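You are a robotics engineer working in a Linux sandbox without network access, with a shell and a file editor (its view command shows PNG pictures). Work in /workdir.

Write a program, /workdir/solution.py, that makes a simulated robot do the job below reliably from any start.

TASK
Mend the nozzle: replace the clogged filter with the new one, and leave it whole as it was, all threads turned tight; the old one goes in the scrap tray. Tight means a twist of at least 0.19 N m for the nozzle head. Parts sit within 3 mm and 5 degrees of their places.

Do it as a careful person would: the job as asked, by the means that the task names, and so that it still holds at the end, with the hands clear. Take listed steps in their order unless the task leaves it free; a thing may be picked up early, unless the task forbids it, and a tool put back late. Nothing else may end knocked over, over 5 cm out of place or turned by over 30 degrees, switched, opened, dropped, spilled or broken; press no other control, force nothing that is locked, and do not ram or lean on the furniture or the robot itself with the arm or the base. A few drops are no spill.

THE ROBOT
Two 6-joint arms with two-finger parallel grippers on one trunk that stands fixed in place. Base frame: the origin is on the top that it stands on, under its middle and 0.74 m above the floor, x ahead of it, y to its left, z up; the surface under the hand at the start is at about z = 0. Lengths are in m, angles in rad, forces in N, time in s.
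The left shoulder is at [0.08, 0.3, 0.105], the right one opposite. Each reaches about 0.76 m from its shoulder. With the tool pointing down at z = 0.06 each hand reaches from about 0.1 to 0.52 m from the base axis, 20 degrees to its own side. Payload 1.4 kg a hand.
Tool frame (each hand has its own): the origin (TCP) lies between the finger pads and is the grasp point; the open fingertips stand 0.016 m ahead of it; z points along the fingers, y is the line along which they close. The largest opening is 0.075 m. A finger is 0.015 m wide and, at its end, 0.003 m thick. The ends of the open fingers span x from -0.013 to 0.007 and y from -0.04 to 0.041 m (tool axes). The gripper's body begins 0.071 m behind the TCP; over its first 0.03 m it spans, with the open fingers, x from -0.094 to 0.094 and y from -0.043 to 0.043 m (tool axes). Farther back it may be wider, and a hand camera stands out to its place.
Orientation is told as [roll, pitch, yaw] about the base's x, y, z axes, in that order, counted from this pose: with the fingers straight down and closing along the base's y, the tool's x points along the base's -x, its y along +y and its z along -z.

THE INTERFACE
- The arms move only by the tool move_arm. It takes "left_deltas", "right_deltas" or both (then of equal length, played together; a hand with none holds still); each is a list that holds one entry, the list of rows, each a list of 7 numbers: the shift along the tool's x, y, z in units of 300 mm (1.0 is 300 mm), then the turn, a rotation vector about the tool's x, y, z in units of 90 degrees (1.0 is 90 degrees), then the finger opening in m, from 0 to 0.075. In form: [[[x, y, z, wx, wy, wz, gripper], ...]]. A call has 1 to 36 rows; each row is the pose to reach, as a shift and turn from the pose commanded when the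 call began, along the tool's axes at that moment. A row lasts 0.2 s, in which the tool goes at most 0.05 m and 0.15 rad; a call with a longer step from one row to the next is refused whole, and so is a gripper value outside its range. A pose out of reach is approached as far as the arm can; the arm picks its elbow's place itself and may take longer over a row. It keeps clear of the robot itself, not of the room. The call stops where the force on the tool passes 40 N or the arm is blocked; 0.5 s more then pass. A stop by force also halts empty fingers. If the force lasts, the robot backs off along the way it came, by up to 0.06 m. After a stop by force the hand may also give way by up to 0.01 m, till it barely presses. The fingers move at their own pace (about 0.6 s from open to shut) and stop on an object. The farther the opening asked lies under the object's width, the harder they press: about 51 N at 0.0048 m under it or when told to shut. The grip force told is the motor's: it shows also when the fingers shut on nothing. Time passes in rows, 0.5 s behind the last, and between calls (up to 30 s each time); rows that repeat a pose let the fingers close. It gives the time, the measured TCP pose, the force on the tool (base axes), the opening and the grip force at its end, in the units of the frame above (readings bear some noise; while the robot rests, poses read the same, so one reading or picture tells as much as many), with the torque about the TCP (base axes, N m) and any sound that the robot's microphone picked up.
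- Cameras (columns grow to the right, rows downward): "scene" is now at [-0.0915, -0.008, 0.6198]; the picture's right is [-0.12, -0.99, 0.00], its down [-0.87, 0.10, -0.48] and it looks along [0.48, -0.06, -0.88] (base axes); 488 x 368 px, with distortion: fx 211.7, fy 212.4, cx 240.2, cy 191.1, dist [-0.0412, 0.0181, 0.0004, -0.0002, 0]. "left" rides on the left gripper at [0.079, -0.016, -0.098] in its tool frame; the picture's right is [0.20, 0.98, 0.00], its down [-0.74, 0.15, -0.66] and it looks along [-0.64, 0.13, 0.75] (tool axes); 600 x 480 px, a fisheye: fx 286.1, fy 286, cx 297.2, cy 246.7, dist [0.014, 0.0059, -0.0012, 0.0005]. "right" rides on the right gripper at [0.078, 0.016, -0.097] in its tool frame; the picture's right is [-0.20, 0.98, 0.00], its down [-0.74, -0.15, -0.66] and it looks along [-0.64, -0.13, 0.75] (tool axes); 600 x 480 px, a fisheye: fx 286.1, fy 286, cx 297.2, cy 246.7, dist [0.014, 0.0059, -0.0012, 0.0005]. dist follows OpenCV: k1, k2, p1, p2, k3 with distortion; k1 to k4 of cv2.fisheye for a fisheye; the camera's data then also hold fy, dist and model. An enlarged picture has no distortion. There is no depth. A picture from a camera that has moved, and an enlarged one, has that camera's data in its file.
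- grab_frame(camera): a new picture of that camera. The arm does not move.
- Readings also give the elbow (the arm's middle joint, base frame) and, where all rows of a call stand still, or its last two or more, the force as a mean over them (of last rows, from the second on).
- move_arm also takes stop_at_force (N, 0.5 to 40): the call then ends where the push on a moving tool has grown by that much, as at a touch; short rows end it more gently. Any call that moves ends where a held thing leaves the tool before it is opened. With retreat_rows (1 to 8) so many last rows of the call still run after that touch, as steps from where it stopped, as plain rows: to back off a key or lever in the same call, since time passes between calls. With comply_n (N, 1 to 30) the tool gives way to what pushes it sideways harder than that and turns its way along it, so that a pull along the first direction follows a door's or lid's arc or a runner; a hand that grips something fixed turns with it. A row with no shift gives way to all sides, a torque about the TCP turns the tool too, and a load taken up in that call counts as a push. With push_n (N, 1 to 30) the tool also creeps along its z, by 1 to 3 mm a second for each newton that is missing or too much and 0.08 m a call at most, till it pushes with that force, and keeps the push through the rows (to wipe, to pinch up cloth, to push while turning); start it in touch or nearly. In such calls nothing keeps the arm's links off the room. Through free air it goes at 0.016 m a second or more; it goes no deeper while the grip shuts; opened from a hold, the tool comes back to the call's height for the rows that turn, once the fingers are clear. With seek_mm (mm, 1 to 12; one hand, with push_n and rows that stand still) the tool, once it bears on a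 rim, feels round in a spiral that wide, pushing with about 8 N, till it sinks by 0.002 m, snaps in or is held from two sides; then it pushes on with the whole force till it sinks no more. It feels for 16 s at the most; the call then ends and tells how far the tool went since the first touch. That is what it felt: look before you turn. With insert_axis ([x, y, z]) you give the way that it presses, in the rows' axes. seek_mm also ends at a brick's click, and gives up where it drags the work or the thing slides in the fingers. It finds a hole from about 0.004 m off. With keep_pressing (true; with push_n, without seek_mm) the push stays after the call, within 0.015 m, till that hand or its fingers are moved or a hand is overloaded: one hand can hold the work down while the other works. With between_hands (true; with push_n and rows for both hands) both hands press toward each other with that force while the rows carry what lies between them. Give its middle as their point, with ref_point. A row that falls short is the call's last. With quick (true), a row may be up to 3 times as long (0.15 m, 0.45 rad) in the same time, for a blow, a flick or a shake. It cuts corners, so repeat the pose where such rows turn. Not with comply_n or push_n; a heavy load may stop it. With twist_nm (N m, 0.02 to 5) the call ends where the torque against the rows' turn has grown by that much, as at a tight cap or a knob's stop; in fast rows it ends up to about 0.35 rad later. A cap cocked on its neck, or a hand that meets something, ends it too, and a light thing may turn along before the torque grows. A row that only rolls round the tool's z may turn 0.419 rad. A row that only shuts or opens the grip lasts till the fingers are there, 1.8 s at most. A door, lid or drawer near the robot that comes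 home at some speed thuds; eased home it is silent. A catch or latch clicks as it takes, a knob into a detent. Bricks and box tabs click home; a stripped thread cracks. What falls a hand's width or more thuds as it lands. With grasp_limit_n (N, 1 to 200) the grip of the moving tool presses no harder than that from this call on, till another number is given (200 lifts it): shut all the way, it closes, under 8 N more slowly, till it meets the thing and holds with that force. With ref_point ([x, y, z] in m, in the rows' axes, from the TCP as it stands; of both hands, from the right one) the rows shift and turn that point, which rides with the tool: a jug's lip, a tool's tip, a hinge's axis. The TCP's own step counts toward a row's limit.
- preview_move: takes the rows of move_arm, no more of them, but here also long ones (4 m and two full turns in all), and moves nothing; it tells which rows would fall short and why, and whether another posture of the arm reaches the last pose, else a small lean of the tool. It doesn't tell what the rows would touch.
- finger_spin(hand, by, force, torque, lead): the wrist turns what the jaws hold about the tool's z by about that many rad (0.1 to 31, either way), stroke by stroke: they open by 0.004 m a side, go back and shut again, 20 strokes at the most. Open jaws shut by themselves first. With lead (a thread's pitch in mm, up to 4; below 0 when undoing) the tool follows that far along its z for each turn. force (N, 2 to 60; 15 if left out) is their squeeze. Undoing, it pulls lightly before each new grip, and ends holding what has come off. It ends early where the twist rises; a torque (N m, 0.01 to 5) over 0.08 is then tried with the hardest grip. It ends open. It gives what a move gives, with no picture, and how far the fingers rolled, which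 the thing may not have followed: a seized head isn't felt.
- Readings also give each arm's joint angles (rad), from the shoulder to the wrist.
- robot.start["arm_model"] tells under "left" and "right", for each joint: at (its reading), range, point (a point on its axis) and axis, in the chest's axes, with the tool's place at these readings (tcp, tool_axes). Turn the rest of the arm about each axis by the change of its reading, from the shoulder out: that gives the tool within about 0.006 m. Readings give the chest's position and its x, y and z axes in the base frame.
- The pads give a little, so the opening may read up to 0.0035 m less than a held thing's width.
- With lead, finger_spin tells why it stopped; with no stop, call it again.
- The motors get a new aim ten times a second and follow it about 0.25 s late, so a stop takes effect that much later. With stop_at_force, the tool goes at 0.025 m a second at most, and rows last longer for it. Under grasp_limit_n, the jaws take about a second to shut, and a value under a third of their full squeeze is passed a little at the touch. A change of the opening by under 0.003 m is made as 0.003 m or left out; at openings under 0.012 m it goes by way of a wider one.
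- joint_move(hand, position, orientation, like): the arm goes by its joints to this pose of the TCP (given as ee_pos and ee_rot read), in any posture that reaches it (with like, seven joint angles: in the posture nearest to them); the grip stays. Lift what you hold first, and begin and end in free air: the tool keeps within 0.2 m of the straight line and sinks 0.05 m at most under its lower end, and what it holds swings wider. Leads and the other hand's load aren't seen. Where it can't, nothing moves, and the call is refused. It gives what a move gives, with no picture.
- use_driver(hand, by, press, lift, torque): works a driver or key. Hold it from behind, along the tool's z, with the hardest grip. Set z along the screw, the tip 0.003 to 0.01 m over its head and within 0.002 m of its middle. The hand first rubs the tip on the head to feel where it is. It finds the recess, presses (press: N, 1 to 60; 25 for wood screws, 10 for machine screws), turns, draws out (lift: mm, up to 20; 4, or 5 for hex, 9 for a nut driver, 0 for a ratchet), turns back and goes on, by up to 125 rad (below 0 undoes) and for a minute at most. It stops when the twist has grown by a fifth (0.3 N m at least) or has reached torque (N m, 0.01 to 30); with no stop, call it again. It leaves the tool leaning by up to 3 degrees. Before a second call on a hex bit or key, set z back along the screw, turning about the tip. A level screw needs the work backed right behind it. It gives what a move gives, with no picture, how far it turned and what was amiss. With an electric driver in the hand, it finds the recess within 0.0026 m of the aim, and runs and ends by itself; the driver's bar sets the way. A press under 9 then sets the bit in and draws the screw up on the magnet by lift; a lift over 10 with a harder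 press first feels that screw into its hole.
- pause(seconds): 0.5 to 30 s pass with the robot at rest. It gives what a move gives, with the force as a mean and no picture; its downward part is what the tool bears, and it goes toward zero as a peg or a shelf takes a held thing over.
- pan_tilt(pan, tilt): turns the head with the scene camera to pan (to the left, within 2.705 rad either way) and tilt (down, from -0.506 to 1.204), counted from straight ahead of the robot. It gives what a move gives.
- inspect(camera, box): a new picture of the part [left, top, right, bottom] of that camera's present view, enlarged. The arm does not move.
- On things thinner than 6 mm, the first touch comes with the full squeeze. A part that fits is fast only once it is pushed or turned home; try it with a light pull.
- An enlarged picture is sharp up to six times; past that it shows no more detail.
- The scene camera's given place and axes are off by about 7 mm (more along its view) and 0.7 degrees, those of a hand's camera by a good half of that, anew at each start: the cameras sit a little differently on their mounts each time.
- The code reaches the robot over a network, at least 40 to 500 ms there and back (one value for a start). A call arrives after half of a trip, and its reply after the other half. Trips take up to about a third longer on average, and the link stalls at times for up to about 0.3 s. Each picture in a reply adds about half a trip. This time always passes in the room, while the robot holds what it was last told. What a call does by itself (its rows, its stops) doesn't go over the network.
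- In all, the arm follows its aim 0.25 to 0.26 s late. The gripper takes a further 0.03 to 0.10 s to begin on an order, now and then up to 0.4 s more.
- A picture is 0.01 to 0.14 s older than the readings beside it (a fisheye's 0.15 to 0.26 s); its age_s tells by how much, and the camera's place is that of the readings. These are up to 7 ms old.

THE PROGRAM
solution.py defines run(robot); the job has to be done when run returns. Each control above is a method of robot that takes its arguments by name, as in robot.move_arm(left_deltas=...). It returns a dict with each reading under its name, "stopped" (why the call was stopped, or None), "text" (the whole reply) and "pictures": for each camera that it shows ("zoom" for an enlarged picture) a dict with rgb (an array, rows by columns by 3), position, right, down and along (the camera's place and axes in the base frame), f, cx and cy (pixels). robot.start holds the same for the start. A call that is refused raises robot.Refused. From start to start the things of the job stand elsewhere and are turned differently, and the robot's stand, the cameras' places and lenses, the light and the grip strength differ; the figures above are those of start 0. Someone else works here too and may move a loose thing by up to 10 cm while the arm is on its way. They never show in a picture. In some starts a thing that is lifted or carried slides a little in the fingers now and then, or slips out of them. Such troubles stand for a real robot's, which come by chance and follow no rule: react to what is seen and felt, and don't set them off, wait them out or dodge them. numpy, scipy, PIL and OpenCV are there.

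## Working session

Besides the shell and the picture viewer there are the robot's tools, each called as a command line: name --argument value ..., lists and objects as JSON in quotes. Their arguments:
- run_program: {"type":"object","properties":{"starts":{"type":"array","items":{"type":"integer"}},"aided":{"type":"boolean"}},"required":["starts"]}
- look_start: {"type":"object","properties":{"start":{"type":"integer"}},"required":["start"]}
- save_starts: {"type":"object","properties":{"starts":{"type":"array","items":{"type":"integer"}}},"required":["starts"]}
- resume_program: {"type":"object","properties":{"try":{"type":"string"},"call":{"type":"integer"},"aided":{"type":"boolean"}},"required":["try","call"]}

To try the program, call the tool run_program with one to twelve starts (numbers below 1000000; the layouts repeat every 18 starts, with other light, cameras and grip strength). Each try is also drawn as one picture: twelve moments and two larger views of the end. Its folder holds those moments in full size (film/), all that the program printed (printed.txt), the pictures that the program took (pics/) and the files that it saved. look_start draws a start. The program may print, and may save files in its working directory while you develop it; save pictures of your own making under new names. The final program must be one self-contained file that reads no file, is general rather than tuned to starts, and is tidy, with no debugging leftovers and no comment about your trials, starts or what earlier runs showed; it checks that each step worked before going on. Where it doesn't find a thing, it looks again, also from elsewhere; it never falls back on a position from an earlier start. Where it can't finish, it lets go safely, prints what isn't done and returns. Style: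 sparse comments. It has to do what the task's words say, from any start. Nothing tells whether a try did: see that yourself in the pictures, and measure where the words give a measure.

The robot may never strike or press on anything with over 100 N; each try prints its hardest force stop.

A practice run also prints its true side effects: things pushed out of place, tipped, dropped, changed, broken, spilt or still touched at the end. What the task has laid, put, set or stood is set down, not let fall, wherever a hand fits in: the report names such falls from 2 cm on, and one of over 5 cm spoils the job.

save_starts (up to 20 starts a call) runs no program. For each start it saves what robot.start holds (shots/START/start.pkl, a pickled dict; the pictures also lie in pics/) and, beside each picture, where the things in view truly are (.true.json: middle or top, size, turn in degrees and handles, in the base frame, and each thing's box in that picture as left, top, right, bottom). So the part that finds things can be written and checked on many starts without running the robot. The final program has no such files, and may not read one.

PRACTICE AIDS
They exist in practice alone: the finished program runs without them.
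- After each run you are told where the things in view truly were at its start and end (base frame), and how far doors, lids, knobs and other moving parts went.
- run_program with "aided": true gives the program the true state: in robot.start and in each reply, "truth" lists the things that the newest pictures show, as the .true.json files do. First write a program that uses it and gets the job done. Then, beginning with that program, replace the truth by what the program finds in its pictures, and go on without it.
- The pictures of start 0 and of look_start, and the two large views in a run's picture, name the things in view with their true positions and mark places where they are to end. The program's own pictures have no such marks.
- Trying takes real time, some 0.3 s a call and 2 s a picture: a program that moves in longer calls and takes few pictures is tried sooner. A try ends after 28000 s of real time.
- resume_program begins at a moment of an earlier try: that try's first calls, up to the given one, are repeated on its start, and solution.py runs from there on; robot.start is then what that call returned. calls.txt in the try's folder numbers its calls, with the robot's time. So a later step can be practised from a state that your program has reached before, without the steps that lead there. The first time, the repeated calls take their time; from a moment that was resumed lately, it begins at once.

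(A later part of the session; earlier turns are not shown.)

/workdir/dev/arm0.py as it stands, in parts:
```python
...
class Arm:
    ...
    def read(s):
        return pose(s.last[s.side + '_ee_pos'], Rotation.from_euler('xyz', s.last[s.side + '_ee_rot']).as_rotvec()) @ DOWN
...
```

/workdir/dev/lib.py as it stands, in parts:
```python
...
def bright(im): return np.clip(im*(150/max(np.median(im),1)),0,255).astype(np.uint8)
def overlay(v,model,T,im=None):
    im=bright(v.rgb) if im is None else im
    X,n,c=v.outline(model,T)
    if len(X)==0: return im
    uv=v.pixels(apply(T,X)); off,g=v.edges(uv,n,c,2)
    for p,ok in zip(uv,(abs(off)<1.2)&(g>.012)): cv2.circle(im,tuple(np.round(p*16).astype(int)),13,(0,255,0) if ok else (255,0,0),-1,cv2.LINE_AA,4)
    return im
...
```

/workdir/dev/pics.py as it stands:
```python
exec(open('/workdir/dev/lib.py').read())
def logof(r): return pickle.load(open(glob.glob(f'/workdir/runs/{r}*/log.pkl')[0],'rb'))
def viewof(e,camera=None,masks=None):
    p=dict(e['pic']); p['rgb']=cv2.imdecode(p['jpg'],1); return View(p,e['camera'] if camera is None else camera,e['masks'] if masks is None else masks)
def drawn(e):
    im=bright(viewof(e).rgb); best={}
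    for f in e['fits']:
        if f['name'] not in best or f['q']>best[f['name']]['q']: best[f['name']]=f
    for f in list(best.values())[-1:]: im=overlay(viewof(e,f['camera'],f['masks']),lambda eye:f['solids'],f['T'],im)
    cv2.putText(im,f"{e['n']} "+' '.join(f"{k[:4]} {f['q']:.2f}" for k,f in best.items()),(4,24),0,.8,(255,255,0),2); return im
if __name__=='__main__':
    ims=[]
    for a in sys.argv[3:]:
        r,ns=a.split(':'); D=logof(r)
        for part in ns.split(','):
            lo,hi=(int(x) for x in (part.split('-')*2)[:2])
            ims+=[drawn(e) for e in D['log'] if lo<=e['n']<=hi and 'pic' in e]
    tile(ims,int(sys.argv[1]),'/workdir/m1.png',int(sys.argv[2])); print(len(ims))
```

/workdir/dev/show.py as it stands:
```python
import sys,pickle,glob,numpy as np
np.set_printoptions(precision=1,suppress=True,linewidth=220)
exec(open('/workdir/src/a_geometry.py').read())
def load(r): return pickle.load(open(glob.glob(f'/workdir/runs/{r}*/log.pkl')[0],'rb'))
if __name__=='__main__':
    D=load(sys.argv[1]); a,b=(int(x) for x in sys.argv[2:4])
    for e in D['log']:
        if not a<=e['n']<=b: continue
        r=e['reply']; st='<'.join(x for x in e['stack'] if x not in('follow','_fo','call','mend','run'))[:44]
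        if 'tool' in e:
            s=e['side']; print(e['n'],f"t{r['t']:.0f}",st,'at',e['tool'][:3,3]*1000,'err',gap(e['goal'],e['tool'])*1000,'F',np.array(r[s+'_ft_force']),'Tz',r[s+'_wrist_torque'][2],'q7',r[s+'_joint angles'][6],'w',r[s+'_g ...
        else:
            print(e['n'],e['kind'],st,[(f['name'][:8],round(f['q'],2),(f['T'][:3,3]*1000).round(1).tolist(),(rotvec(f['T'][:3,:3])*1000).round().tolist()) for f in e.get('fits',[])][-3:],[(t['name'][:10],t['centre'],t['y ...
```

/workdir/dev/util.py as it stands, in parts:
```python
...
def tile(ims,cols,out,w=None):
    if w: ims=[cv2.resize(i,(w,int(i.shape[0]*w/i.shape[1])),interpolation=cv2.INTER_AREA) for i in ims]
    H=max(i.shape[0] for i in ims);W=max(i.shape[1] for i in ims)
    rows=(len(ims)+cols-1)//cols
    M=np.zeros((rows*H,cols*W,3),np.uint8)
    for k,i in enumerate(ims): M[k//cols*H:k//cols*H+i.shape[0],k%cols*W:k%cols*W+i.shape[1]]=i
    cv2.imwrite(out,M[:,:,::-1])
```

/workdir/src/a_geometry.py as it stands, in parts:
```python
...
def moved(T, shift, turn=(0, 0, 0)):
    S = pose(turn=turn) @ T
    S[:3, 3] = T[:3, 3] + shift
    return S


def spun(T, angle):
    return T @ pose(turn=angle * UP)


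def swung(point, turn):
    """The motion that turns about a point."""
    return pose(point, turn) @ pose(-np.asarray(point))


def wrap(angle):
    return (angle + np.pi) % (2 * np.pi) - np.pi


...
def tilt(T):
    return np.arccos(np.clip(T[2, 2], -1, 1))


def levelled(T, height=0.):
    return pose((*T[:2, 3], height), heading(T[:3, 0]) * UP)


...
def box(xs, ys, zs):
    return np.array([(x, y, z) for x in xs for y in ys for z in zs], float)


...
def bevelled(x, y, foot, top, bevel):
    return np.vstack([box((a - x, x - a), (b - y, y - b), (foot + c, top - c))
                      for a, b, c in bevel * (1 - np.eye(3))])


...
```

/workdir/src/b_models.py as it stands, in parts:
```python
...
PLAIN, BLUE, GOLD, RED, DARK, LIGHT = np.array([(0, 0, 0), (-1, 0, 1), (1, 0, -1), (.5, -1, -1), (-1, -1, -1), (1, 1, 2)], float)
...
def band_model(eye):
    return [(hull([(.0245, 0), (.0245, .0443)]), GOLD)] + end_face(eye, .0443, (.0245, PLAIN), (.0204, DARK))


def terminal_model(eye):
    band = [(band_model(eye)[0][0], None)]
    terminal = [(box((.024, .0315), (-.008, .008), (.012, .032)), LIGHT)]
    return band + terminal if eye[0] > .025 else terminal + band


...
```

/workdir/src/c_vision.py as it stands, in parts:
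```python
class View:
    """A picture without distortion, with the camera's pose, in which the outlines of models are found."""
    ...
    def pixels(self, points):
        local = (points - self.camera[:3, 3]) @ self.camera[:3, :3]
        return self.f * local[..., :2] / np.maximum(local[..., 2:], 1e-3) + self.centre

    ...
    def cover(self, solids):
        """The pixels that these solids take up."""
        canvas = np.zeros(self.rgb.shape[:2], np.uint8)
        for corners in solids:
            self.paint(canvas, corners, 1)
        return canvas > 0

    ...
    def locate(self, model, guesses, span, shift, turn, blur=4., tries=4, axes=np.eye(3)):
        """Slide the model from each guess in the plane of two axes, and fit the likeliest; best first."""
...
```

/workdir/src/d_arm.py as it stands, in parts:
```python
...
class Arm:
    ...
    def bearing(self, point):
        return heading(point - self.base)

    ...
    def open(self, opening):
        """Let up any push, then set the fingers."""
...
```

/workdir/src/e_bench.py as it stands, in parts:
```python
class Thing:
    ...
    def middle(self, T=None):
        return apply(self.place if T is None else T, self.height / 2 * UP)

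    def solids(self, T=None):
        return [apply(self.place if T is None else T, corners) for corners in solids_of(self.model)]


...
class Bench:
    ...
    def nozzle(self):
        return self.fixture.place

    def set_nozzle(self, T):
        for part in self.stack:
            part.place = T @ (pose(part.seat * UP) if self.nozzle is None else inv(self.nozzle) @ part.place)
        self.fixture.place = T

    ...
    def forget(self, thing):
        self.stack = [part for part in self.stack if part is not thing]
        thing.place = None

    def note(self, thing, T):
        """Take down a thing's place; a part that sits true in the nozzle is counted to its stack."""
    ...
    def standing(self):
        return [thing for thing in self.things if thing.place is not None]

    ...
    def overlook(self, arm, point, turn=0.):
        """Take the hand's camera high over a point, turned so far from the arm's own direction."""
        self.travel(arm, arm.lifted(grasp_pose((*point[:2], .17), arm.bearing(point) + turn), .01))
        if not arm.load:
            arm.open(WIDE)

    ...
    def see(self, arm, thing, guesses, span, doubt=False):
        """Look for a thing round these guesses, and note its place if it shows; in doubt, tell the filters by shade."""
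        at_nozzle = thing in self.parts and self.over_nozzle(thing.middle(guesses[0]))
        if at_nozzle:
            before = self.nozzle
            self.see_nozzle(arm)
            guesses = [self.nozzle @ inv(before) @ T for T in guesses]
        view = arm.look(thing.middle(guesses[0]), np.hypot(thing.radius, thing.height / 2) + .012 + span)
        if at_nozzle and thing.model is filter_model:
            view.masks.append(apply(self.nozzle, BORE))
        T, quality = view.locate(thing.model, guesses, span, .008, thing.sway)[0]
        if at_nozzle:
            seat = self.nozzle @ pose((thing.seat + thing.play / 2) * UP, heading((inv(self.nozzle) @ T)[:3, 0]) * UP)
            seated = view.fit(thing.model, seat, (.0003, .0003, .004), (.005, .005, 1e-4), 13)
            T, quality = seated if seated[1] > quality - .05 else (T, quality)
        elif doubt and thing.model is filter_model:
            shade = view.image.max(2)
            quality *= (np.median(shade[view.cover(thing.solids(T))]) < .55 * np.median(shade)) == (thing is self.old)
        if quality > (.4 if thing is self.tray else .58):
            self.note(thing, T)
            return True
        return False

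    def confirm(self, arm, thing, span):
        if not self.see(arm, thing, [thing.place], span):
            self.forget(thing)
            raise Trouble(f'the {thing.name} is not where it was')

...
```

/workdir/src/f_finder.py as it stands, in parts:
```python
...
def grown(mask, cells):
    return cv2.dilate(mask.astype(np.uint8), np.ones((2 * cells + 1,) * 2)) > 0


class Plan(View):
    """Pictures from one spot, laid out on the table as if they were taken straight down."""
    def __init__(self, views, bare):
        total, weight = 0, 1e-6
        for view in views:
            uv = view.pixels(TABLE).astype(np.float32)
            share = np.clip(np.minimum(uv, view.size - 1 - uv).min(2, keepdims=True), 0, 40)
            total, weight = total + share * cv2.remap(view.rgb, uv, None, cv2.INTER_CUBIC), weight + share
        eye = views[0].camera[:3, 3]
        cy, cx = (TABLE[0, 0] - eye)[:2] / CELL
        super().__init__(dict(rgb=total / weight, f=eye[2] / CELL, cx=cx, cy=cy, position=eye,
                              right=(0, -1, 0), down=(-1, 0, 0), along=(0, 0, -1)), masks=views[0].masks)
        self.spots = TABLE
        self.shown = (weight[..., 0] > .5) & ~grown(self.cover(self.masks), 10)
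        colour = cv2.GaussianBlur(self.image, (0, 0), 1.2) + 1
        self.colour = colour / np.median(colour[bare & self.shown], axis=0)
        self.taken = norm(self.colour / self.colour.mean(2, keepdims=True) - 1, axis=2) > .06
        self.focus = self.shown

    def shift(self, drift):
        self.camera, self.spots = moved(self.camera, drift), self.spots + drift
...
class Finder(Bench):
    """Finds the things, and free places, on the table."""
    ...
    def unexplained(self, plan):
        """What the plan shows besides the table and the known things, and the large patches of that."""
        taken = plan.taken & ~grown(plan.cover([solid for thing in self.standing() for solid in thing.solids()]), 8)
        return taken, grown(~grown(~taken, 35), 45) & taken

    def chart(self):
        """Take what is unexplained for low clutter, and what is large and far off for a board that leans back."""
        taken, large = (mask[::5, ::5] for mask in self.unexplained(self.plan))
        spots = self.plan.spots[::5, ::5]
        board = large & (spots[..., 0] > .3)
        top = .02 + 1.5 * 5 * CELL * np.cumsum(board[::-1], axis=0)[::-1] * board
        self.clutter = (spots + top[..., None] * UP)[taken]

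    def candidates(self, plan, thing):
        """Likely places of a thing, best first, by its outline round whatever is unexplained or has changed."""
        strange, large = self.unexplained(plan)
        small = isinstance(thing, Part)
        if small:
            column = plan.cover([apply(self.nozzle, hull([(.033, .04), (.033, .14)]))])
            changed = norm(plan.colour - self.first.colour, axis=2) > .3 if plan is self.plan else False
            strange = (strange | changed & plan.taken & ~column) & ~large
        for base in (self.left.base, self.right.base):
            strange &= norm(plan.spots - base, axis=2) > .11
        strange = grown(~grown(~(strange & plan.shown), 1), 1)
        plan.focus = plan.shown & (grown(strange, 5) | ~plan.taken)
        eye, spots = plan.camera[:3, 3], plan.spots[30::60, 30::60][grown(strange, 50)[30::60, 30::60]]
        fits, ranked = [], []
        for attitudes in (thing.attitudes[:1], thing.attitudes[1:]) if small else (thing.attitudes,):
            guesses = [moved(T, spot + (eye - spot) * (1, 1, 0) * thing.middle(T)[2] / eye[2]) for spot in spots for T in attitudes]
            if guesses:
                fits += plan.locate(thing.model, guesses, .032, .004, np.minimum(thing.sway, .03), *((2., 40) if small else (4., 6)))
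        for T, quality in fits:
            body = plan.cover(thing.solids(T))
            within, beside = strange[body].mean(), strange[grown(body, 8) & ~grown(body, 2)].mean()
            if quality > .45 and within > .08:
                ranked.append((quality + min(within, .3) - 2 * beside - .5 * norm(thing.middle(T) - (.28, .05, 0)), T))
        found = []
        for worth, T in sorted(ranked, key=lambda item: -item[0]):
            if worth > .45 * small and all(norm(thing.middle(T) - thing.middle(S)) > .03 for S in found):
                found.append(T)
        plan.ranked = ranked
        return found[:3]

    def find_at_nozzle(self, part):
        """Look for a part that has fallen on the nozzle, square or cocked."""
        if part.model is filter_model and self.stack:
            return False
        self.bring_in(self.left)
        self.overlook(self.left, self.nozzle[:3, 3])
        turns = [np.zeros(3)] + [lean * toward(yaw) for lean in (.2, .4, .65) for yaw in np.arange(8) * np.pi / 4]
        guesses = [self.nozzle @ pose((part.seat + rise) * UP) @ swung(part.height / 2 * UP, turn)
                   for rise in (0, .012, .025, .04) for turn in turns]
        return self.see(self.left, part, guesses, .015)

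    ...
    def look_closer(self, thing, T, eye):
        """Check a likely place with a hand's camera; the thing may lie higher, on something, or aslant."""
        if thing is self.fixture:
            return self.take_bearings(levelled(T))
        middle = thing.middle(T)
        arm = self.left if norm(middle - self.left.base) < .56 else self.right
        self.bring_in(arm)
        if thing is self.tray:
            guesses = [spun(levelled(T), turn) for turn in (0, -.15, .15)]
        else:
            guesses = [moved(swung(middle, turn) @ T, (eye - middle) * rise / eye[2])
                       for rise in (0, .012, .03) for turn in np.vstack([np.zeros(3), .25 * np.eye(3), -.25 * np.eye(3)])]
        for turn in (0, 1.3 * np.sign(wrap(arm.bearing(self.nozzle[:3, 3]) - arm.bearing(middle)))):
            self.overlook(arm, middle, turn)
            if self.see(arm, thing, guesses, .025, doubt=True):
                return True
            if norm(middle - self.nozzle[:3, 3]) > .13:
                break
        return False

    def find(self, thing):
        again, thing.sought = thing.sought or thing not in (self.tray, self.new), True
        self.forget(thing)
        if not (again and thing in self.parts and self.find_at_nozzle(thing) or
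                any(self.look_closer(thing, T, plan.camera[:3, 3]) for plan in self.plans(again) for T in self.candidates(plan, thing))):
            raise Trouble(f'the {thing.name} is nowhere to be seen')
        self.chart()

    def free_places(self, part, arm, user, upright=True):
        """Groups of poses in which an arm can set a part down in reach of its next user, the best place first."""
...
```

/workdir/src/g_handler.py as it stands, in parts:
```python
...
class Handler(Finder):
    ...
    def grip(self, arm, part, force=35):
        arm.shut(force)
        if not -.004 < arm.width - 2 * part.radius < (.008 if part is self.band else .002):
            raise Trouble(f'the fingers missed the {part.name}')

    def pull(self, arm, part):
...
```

View /workdir/m1.png

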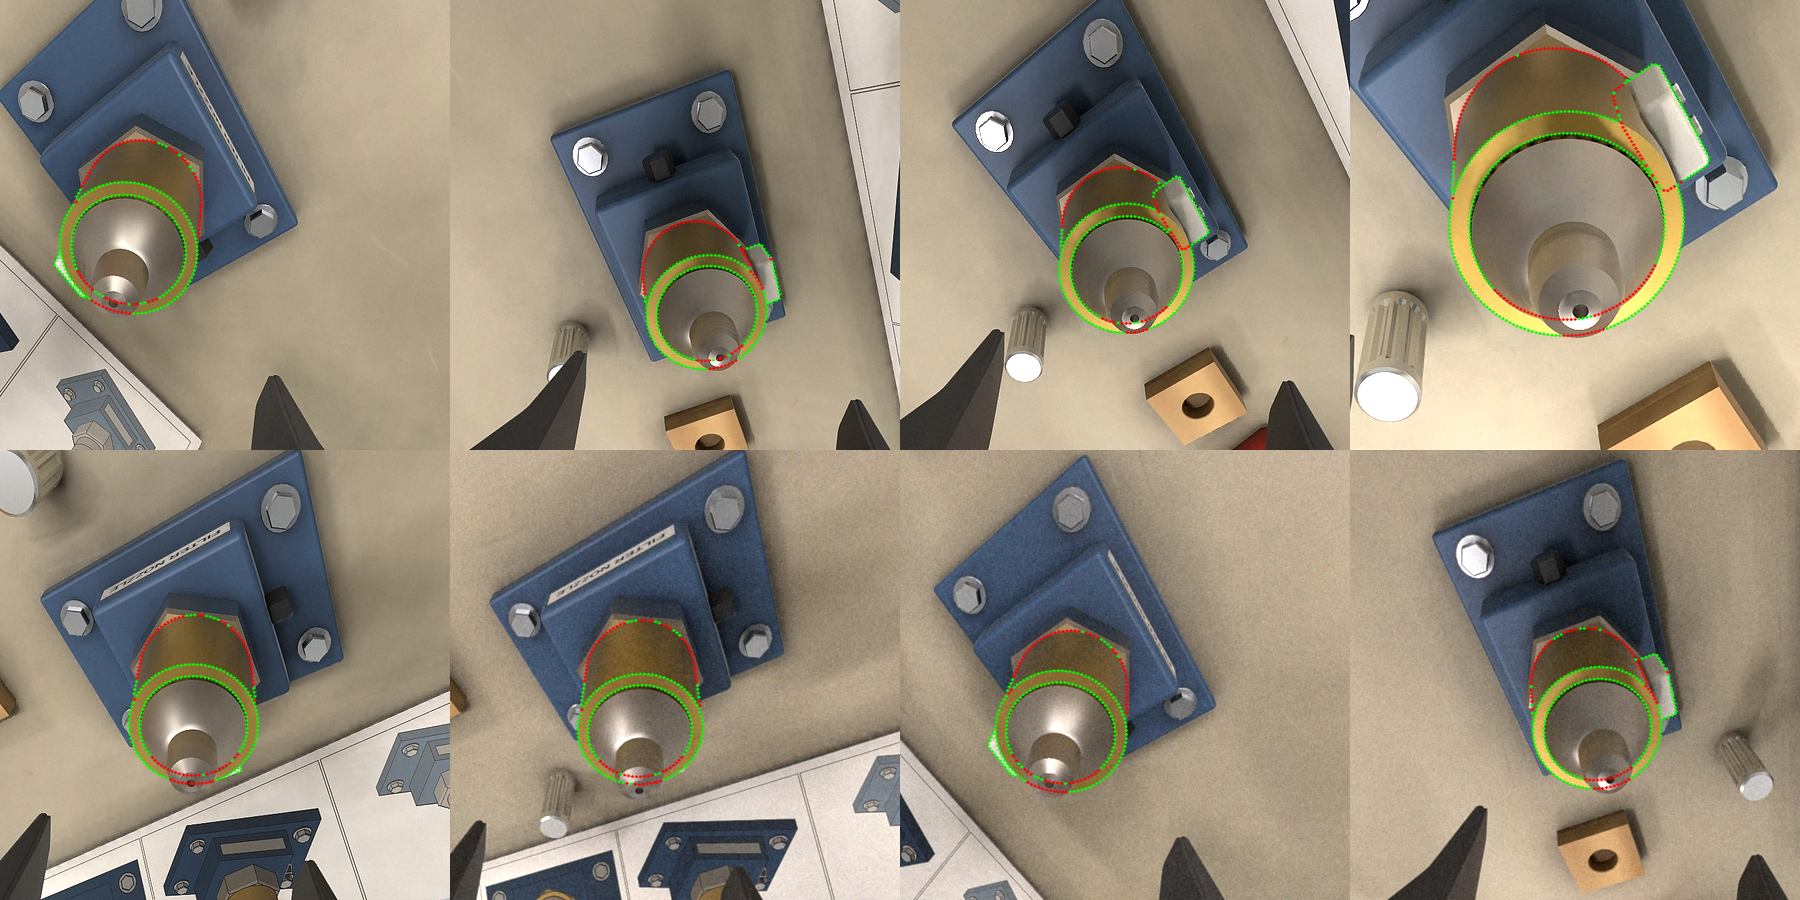

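```bash
cd /workdir; cat > dev/ed.py <<'E'
def sub(f,a,b,n=1):
    f='/workdir/src/'+[x for x in __import__('os').listdir('/workdir/src') if x.startswith(f)][0]
    s=open(f).read(); assert s.count(a)>=1,(f,a); open(f,'w').write(s.replace(a,b) if n==0 else s.replace(a,b,n))
def between(f,a,b,new):
    f='/workdir/src/'+[x for x in __import__('os').listdir('/workdir/src') if x.startswith(f)][0]
    s=open(f).read(); i=s.index(a); j=s.index(b,i) if b else len(s); open(f,'w').write(s[:i]+new+s[j:])
E
python - <<'E'
exec(open('dev/ed.py').read())
sub('b',"(.0245, PLAIN), (.0204, DARK))","(.0245, GOLD), (.0204, DARK))")
sub('b',"[(box((.024, .0315), (-.008, .008), (.012, .032)), LIGHT)]","[(bevelled(.0045, .009, .012, .0337, .001) + (.0275, 0, 0), LIGHT)]")
E
cat > /tmp/h.py <<'E'
exec(open('/workdir/dev/pics.py').read().split("if __name__")[0])
import time
class R: pass
_loc=View.locate
def loc(s,*a,**k):
    r=_loc(s,*a,**k); s.last=r; return r
View.locate=loc
ims=[]
for r in sys.argv[1:]:
    D=logof(r); R.start=D['start']; F=Finder(R)
    es=[e for e in D['log'] if 'pic' in e and 'survey' in e['stack'] and e['kind']=='inspect']; es=[e for e in es if e['n']<es[0]['n']+12]
    vs=[viewof(e) for e in es]
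    F.plan=F.first=P=Plan(vs,F.bare); im=bright(P.rgb)
    tr=lambda n:np.array([t['centre'] for t in D['start']['truth'] if t['name']==n and 'centre' in t][0])
    out=[]
    for th,n in((F.fixture,'nozzle head'),(F.tray,'scrap tray'),(F.new,'filter')):
        t=time.time(); C=F.candidates(P,th); qs={id(T):round(float(q),2) for q,T in P.ranked}
        out.append(([(qs[id(T)],round(norm((th.middle(T)-tr(n))[:2])*1000)) for T in C],round(P.last[0][1],2),round(time.time()-t,1)))
        for T in C: im=overlay(P,th.model,T,im)
        if C: F.set_nozzle(C[0]) if th is F.fixture else setattr(th,'place',C[0])
    F.chart(); print(r,*out)
    for p in F.clutter[::3]: cv2.circle(im,tuple(P.pixels(p*[1,1,0]).astype(int)),1,(0,0,255) if p[2]<.021 else (255,0,255),-1)
    for g in F.free_places(F.band,F.left,F.left): cv2.circle(im,tuple(P.pixels(g[0][:3,3]).astype(int)),24,(255,255,0),2)
    ims.append(im)
tile(ims,2,'/workdir/m1.png',800)
E
python /tmp/h.py 018_start{18,19,29,35}; python - <<'E'
exec(open('/workdir/dev/pics.py').read().split("if __name__")[0])
for r in ('018_start18','018_start19','018_start29','018_start35'):
    for e in logof(r)['log'][:48]:
        for c in e.get('cands',[]): print(r,e['n'],c[0],[T[:3,3].round(3).tolist() for T in c[1]],np.round(c[2],2))
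E
```

```text
018_start18 ([(0.53, 12)], 0.7, 11.7) ([(0.59, 18)], 0.46, 1.6) ([(0.91, 15), (0.62, 286), (0.47, 101)], 0.81, 4.2)
018_start19 ([(0.96, 5)], 0.75, 10.3) ([(0.94, 7)], 0.76, 1.3) ([(0.78, 15), (0.57, 257)], 0.78, 3.7)
018_start29 ([(1.11, 12)], 0.88, 10.9) ([(0.82, 8), (0.21, 414)], 0.63, 1.5) ([], 0.77, 4.3)
018_start35 ([(0.98, 6)], 0.87, 9.6) ([(1.06, 9), (0.19, 419)], 0.88, 1.1) ([(0.59, 216)], 0.89, 3.9)
018_start18 16 nozzle [[0.304, 0.111, -0.003]] [0.48]
018_start18 25 scrap tray [] []
018_start18 27 scrap tray [[0.271, -0.149, 0.003]] [0.97]
018_start18 29 new filter [[0.222, 0.076, 0.001], [0.472, 0.233, -0.0], [0.259, -0.0, 0.01]] [1.12]
018_start19 16 nozzle [[0.311, 0.103, -0.009]] [0.99]
018_start19 25 scrap tray [[0.293, -0.197, -0.004]] [0.94]
018_start19 27 new filter [[0.376, 0.013, 0.001], [0.509, 0.244, 0.001]] [0.76]
018_start29 16 nozzle [[0.326, 0.162, -0.006]] [1.09]
018_start29 25 scrap tray [[0.369, -0.141, 0.001]] [0.81]
018_start29 27 new filter [] [0.33]
018_start29 29 new filter [[0.265, -0.375, 0.001], [0.308, 0.037, 0.01]] [0.6]
018_start35 16 nozzle [[0.309, 0.107, -0.007]] [0.93]
018_start35 25 scrap tray [[0.385, -0.092, -0.001], [-0.01, 0.016, -0.001]] [1.06]
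018_start35 27 new filter [] [0.41]
018_start35 29 new filter [[0.359, 0.149, 0.009], [0.256, -0.412, 0.012]] [0.96]
018_start35 42 new filter [[0.373, 0.156, -0.0], [0.365, 0.105, 0.01]] [1.17]
```

View /workdir/m1.png

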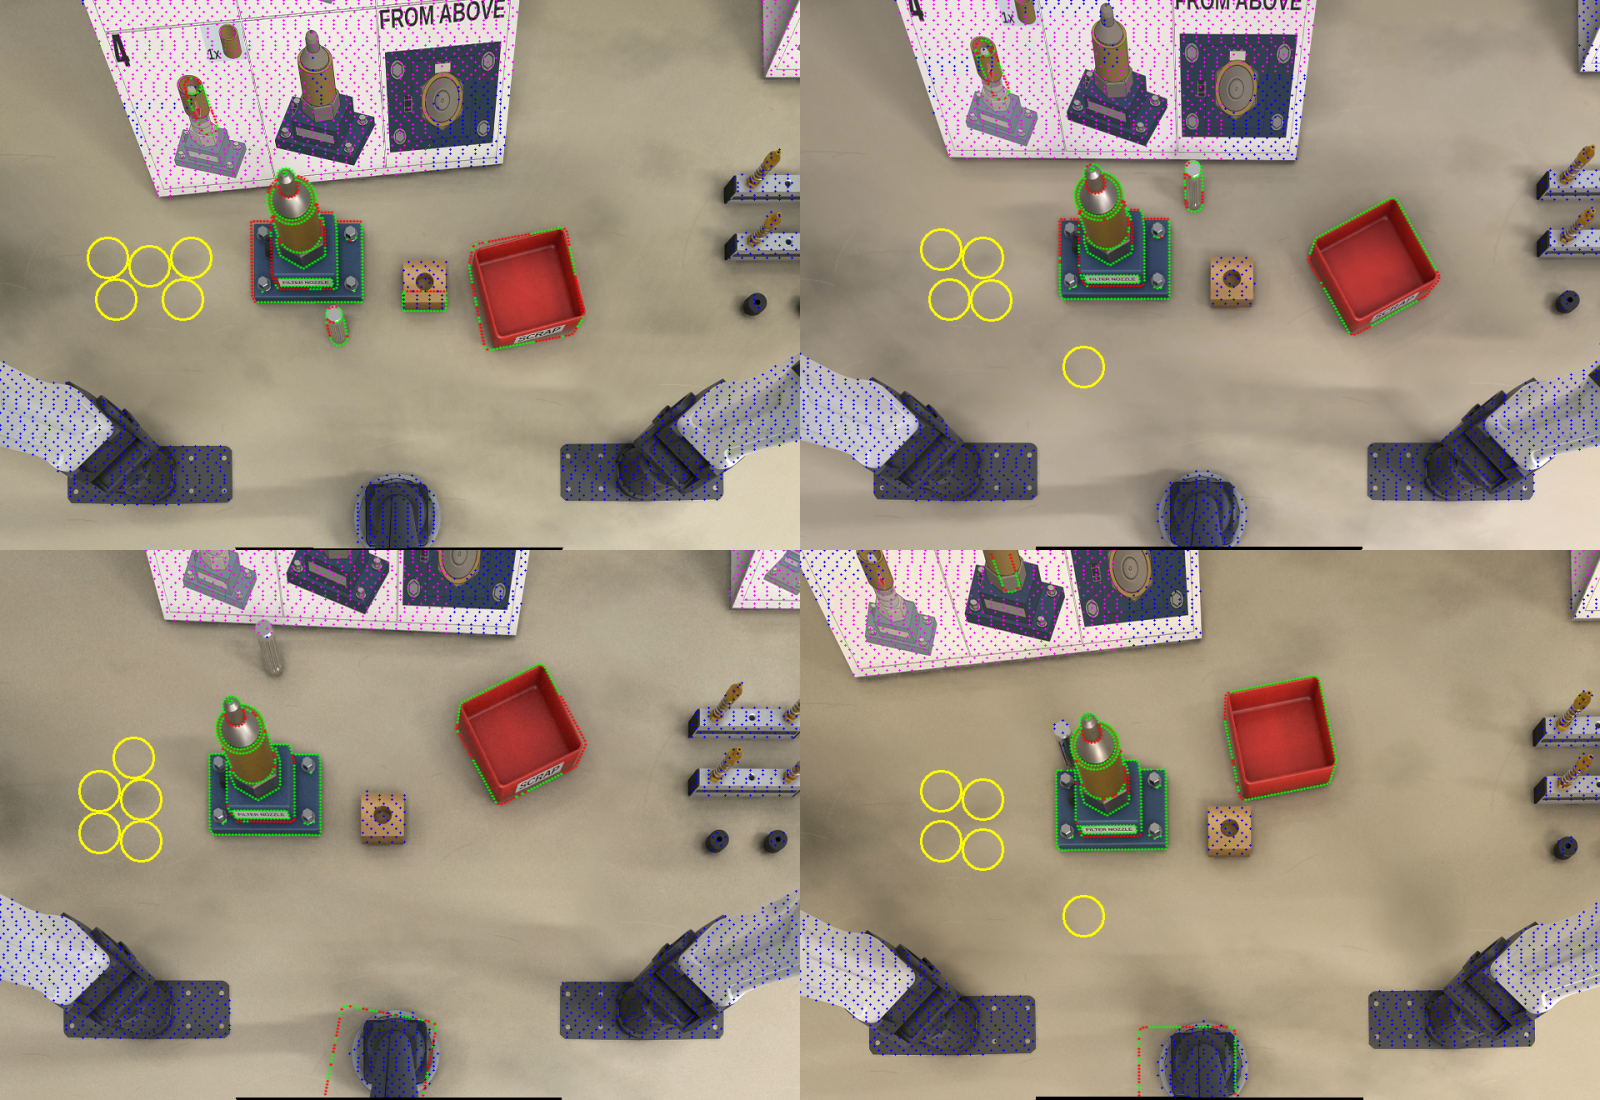

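```bash
cd /workdir; python dev/show.py 018_start29 28 40 | cut -c1-230;  python dev/show.py 018_start35 28 44 | cut -c1-230; python dev/pics.py 4 450 018_start29:28-40 018_start35:28-44
```

```text
28 t52 send<travel<overlook<plans<find<attempt at [320.7  81.  185.8] err [ 1.5 -0.6 -2.2  9.8 -1.7 -3.4] F [ 2.5 -2.9  1.5] Tz -0.01 q7 0.063 w 0.0751 
29 inspect look<plans<find<attempt [] []
30 t59 send<travel<rest<bring_in<look_closer<find at [198.7 440.6 166.8] err [ 0.7 -1.6 -1.1  1.  -6.1  5.6] F [2.7 1.6 2.4] Tz -0.07 q7 0.075 w 0.0751 
31 t60 send<open<calibrate_mount<bring_in<look_clos at [ 195.6 -441.6  168.5] err [-2.4  0.6  0.6  0.   7.8  3.4] F [ 2.3 -0.7  0.9] Tz -0.04 q7 -0.005 w 0.04 
32 inspect look<calibrate_mount<bring_in<look_closer<fi [('fingerti', 0.96, [0.6, 2.8, 2.2], [-0.0, 0.0, -0.0])] []
33 t62 send<open<calibrate_mount<bring_in<look_clos at [ 195.6 -441.6  168.5] err [-2.4  0.6  0.6  0.   7.8  3.4] F [0.4 0.  0.8] Tz -0.02 q7 -0.005 w 0.0751 
34 t64 send<travel<overlook<look_closer<find<attemp at [ 264.1 -372.6  186.2] err [-0.1  1.7 -1.8  7.8  6.2  0.8] F [-2.4  0.4 -2.8] Tz -0.01 q7 0.003 w 0.0751 
35 inspect look<see<look_closer<find<attempt [('filter_m', 0.43, [250.2, -371.5, 21.0], [-23.0, -23.0, -250.0]), ('filter_m', 0.45, [257.4, -385.2, 1.5], [-232.0, -6.0, 1.0]), ('filter_m', 0.46, [252.8, -381.1, 19.3], [-208.0, -51
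36 t67 send<travel<rest<bring_in<look_closer<find at [ 196.4 -442.3  168.8] err [-1.6 -0.1  0.9 -7.1  0.7  1.4] F [ 1.3 -2.   0.5] Tz 0.01 q7 -0.003 w 0.0751 
37 t71 send<travel<overlook<look_closer<find<attemp at [282.9  39.  185.9] err [ 0.4  1.  -2.1  9.   0.3 -6.5] F [-2.1  2.5 -2.6] Tz 0.04 q7 0.058 w 0.0751 
38 inspect look<see<look_closer<find<attempt [('filter_m', 0.46, [305.0, 37.5, 13.6], [2074.0, -238.0, -2083.0]), ('filter_m', 0.54, [305.5, 32.4, 11.2], [2208.0, 9.0, -2226.0]), ('filter_m', 0.56, [305.5, 32.4, 11.2], [2209.0, 9.
39 t76 send<travel<overlook<look_closer<find<attemp at [280.8  38.5 185.8] err [-1.4  1.7 -2.2  7.9  8.9  5.1] F [ 3.1 -3.8  2.7] Tz -0.03 q7 1.246 w 0.0751 
40 inspect look<see<look_closer<find<attempt [('filter_m', 0.55, [305.5, 35.8, 11.1], [2071.0, -243.0, -2090.0]), ('filter_m', 0.6, [308.9, 36.1, 9.7], [-2463.0, 22.0, 1920.0]), ('filter_m', 0.64, [309.3, 36.4, 7.5], [-2467.0, 23.
28 t56 send<travel<overlook<plans<find<attempt at [319.3  81.9 188. ] err [-0.1  0.3  0.  -6.4  3.9  5.5] F [ 1.8 -2.8  1.2] Tz 0.0 q7 0.051 w 0.0751 
29 inspect look<plans<find<attempt [] []
30 t62 send<travel<overlook<look_closer<find<attemp at [381.6 158.  186.4] err [-0.3  2.  -1.6  5.8 -0.6 -0.2] F [-4.6  2.5 -3.2] Tz 0.04 q7 0.045 w 0.0751 
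31 inspect look<see<look_closer<find<attempt [('filter_m', 0.26, [330.1, 163.0, 32.0], [-20.0, 1479.0, 413.0]), ('filter_m', 0.27, [332.5, 161.7, 19.8], [-16.0, 1500.0, 407.0]), ('filter_m', 0.26, [332.2, 162.0, 21.1], [-15.0, 149
32 t66 send<travel<overlook<look_closer<find<attemp at [380.6 158.  186.7] err [-2.3  1.5 -1.3 11.   7.1 -4. ] F [ 4.  -2.9  2.8] Tz 0.03 q7 -1.134 w 0.0751 
33 inspect look<see<look_closer<find<attempt [('filter_m', 0.3, [319.5, 149.8, 38.5], [-398.0, 1586.0, 377.0]), ('filter_m', 0.22, [357.1, 163.6, 20.4], [-4.0, 1588.0, 4.0]), ('filter_m', 0.24, [357.6, 164.3, 19.7], [-1.0, 1592.0,
34 t73 send<travel<rest<bring_in<look_closer<find at [198.3 442.1 167.7] err [ 0.1 -0.1 -0.2 -1.3 -1.6  1.7] F [1.7 1.2 1.9] Tz -0.06 q7 0.049 w 0.0751 
35 t75 send<open<calibrate_mount<bring_in<look_clos at [ 196.6 -443.8  167.2] err [-1.6 -1.6 -0.7 -4.   4.7  3.4] F [ 2.4 -0.4  1.2] Tz -0.07 q7 -0.009 w 0.04 
36 inspect look<calibrate_mount<bring_in<look_closer<fi [('fingerti', 0.85, [5.3, 2.3, -4.7], [-0.0, 0.0, 0.0])] []
37 t77 send<open<calibrate_mount<bring_in<look_clos at [ 196.4 -444.   167.2] err [-1.8 -1.8 -0.7 -5.4  6.1  3.2] F [1.2 0.5 0.8] Tz -0.02 q7 -0.009 w 0.0751 
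38 t79 send<travel<overlook<look_closer<find<attemp at [ 264.4 -435.2  185.8] err [ 2.4  0.4 -2.2  6.1  1.2 -1. ] F [-3.3  1.  -4.1] Tz 0.02 q7 0.005 w 0.0751 
39 inspect look<see<look_closer<find<attempt [('filter_m', 0.17, [252.5, -402.0, 9.9], [826.0, 1155.0, -1152.0]), ('filter_m', 0.19, [249.4, -397.6, 18.9], [825.0, 1156.0, -1151.0]), ('filter_m', 0.18, [248.1, -397.8, 22.3], [809.
40 t82 send<travel<rest<bring_in<plans<find at [ 197.6 -442.5  168. ] err [-0.6 -0.3  0.2 -5.   2.8  4.4] F [ 1.4 -1.1  2.3] Tz 0.02 q7 -0.003 w 0.0751 
41 t85 send<travel<overlook<plans<find<attempt at [394.7 249.9 186.6] err [-0.6  0.6 -1.4 -1.   5.   0.6] F [-5.   0.7 -3.9] Tz 0.0 q7 0.047 w 0.0751 
42 inspect look<plans<find<attempt [] []
43 t90 send<travel<overlook<look_closer<find<attemp at [371.6 157.8 187.6] err [-0.5  1.  -0.4  2.7  3.   0.3] F [-2.8  1.7 -2.9] Tz 0.0 q7 0.047 w 0.0751 
44 inspect look<see<look_closer<find<attempt [('filter_m', 0.83, [374.7, 155.2, -1.3], [4.0, 7.0, -250.0]), ('filter_m', 0.83, [374.6, 155.3, -0.9], [5.0, 5.0, 250.0]), ('filter_m', 0.62, [372.7, 155.8, 5.9], [-18.0, -34.0, 250.0]
12
```

View /workdir/m1.png

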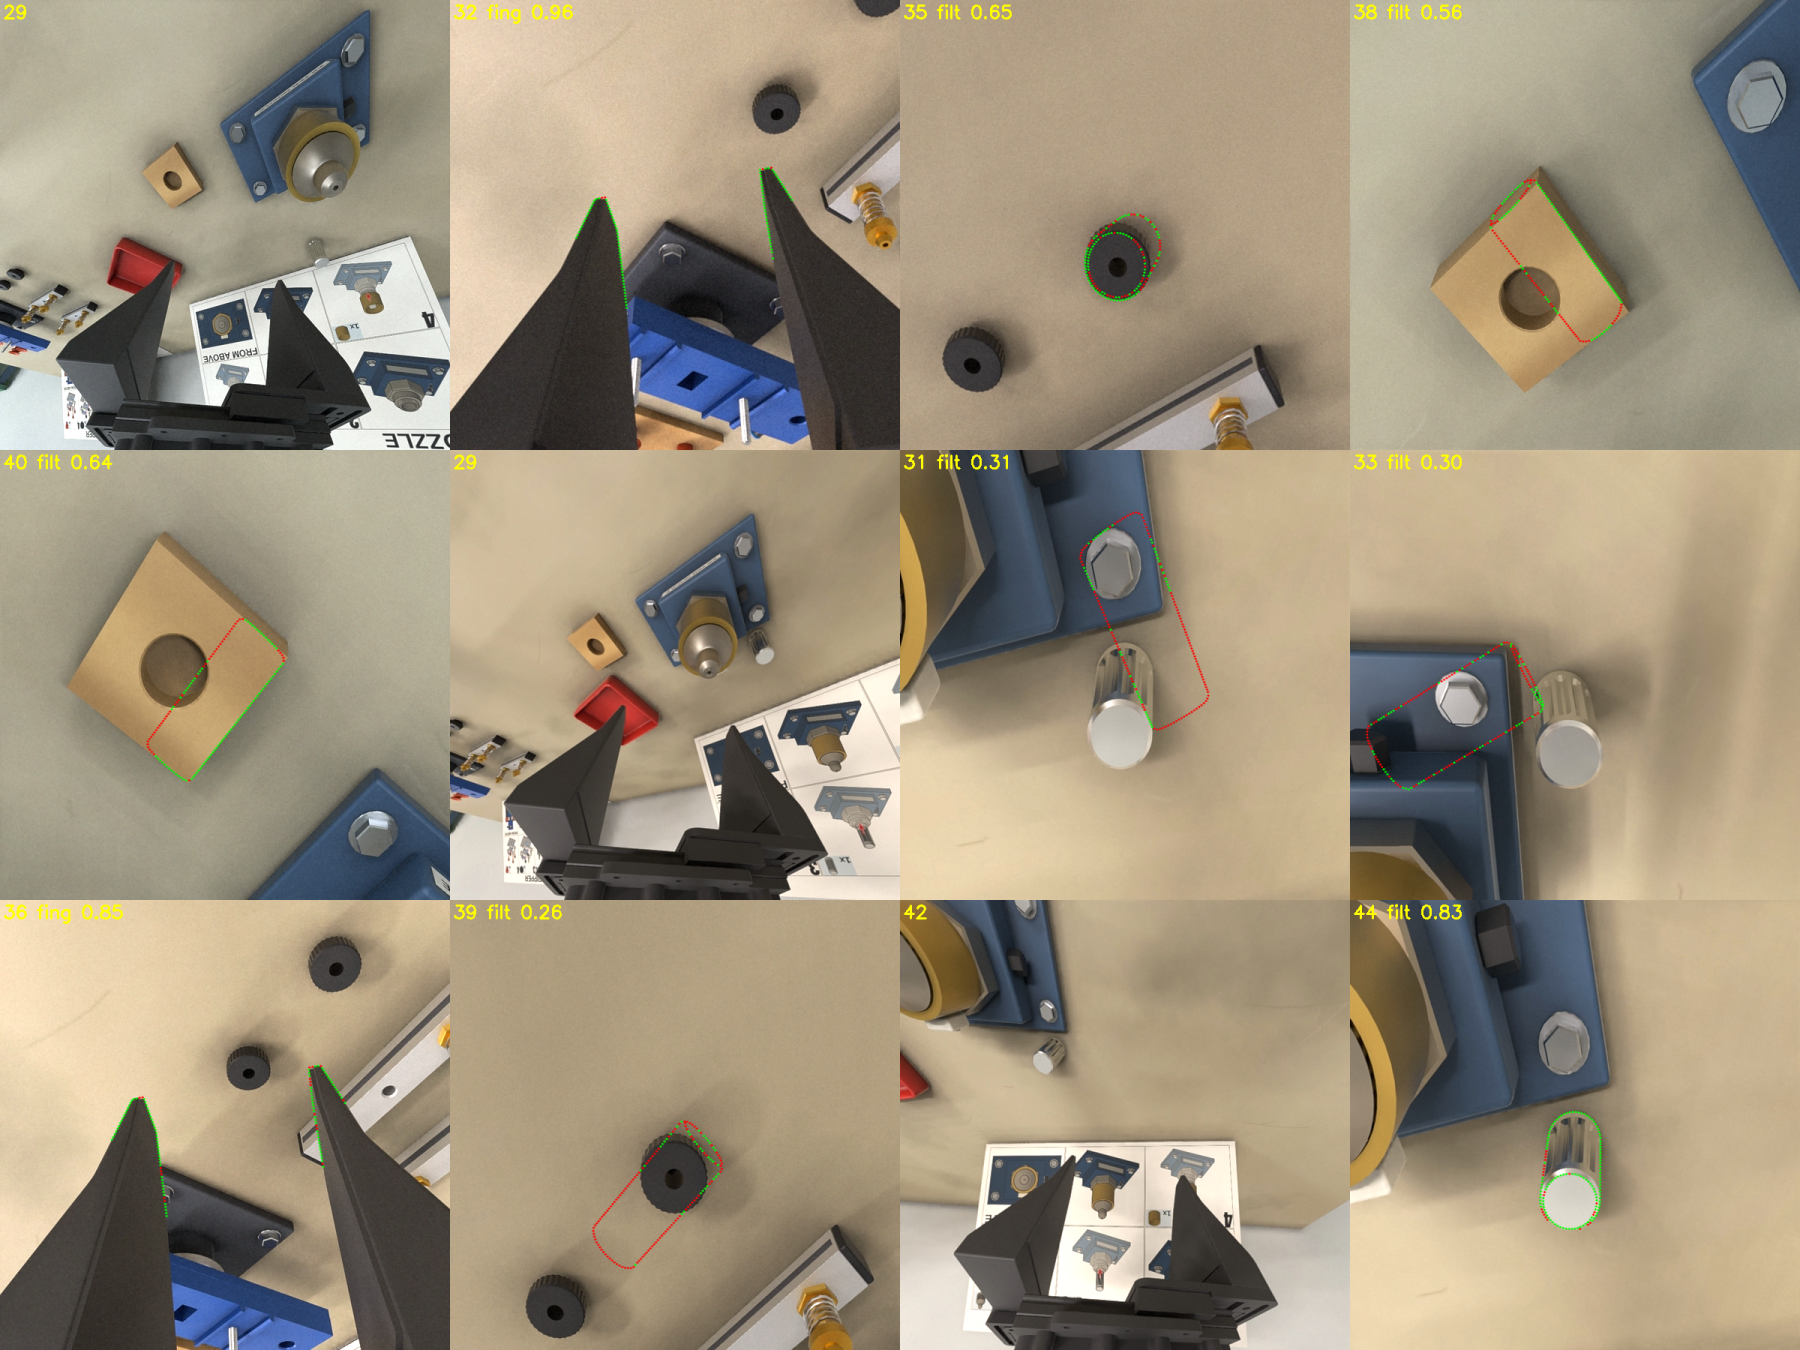

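```bash
cd /workdir; python - <<'E'
exec(open('dev/ed.py').read())
sub('f',"""        self.focus = self.shown

""","""        shade, free = self.colour.mean(2), self.shown & ~grown(self.taken, 3)
        total, weight = (cv2.GaussianBlur((values * free).astype(np.float32), (0, 0), 10) for values in (shade, 1))
        self.marked = free & (abs(shade * weight - total) > .1 * total)
        self.focus = self.shown

""")
sub('f',"return taken, grown(~grown(~taken, 35), 45) & taken","return taken, grown(~grown(~grown(taken, 5), 40), 45) & taken")
sub('f',"""        taken = plan.taken & ~grown(plan.cover([solid for thing in self.standing() for solid in thing.solids()]), 8)
        return taken, grown(~grown(~grown(taken, 5), 40), 45) & taken
""","""        unknown = ~grown(plan.cover([solid for thing in self.standing() for solid in thing.solids()]), 8)
        taken = plan.taken & unknown
        return taken, grown(~grown(~grown(taken, 5), 40), 45) & taken, plan.marked & unknown
""")
sub('f','"""What the plan shows besides the table and the known things, and the large patches of that."""','"""What the plan shows besides the known things: by its tint, the large patches of that, and by its shading."""')
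sub('f',"taken, large = (mask[::5, ::5]","taken, large, _ = (mask[::5, ::5]")
sub('f',"strange, large = self.unexplained(plan)","strange, large, marked = self.unexplained(plan)")
sub('f',"strange = (strange | changed","strange = (strange | marked | changed")
sub('f',"if quality > .45 and within > .08:","if quality > .35 + .1 * small and within > .08:")
sub('f',"if worth > .45 * small and","if worth > .25 + .2 * small and")
between('f',"        if thing is self.tray:\n            guesses","    def find(self","""        if thing is self.tray:
            guesses = [spun(levelled(T), turn) for turn in (0, -.15, .15)]
        else:
            turns = np.vstack([np.zeros(3), .25 * np.eye(3), -.25 * np.eye(3)])
            guesses = [moved(swung(middle, turn) @ T, rise * (eye - middle) / eye[2]) for rise in (0, .012, .03) for turn in turns]
            guesses += [moved(S, (eye - middle) * (thing.middle(S) - middle)[2] / eye[2] + (middle - thing.middle(S)) * (1, 1, 0))
                        for S in thing.attitudes]
        for turn in (0, 1.3 * np.sign(wrap(arm.bearing(self.nozzle[:3, 3]) - arm.bearing(middle)))):
            self.overlook(arm, middle, turn)
            if self.see(arm, thing, guesses, .03, doubt=True):
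                return True
        return False

""")
sub('f',"return self.see(self.left, part, guesses, .015)","return self.see(self.left, part, guesses, .015, doubt=True)")
between('e',"        elif doubt and thing.model is filter_model:","    def confirm(","""        elif doubt and thing.model is filter_model:
            shade = view.image.max(2)
            quality *= (np.median(shade[view.cover(thing.solids(T))]) < .55 * np.median(shade)) == (thing is self.old)
        if quality > (.48 if thing in self.parts else .38) + doubt * (.1 if at_nozzle else .22):
            self.note(thing, T)
            return True
        return False

""")
sub('e',"T, quality = view.locate(thing.model, guesses, span, .008, thing.sway)[0]","T, quality = view.locate(thing.model, guesses, span, .008, thing.sway, tries=8)[0]")
sub('g',"""(.008 if part is self.band else .002):
""","""(.008 if part is self.band else .002):
            self.forget(part)
""")
E
cat > /tmp/h2.py <<'E'
exec(open('/workdir/dev/pics.py').read().split("if __name__")[0])
import time
class R: pass
ims=[]
for r in sys.argv[1:]:
    D=logof(r); R.start=D['start']; F=Finder(R)
    es=[e for e in D['log'] if 'pic' in e and 'survey' in e['stack'] and e['kind']=='inspect']; es=[e for e in es if e['n']<es[0]['n']+12]
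    F.plan=F.first=P=Plan([viewof(e) for e in es],F.bare); F.bare=~P.taken
    tr=lambda n:np.array([t['centre'] for t in D['start']['truth'] if t['name']==n and 'centre' in t][0])
    F.set_nozzle(F.candidates(P,F.fixture)[0]); F.tray.place=F.candidates(P,F.tray)[0]; F.chart()
    plans=[P]+[Plan([viewof(e)],F.bare) for e in D['log'] if 'pic' in e and e['stack'][:2]==['look','plans']][:1]
    for P in plans:
        if P is not F.plan: F.set_nozzle(D['steps'][1]['places']['nozzle'])
        t=time.time(); C=F.candidates(P,F.new); qs={id(T):round(float(q),2) for q,T in P.ranked}; im=bright(P.rgb)
        print(r,[(qs[id(T)],round(norm((F.new.middle(T)-tr('filter'))[:2])*1000),round(tilt(T))) for T in C],round(time.time()-t,1))
        im[P.marked]=(0,255,255)
        for T in C: im=overlay(P,F.new.model,T,im)
        if P is F.plan:
            for p in F.clutter[::3]: cv2.circle(im,tuple(P.pixels(p*[1,1,0]).astype(int)),1,(0,0,255) if p[2]<.021 else (255,0,255),-1)
        ims.append(im)
tile(ims[:9],3,'/workdir/m1.png',640)
E
python /tmp/h2.py 018_start{29,35,18,19} 016_start{22,24,30,34} 013
```

```text
018_start29 [(0.63, 5, 0)] 5.0
018_start29 [(0.63, 10, 0), (0.55, 560, 0)] 3.3
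018_start35 [(0.84, 14, 0), (0.49, 607, 2)] 3.9
018_start35 [(0.95, 4, 0), (0.67, 601, 2)] 3.3
018_start18 [(0.84, 15, 0)] 4.1
018_start18 [(0.85, 10, 0), (0.57, 495, 0)] 2.7
018_start19 [(0.82, 15, 0)] 4.0
018_start19 [(0.98, 3, 0)] 3.5
016_start22 [(1.09, 4, 0)] 3.3
016_start24 [(1.04, 7, 0), (0.58, 688, 0), (0.45, 248, 2)] 5.2
016_start30 [(1.07, 14, 0)] 3.9
016_start34 [(0.91, 4, 0), (0.68, 482, 2)] 3.0
013 [(1.05, 9, 0)] 4.1
```

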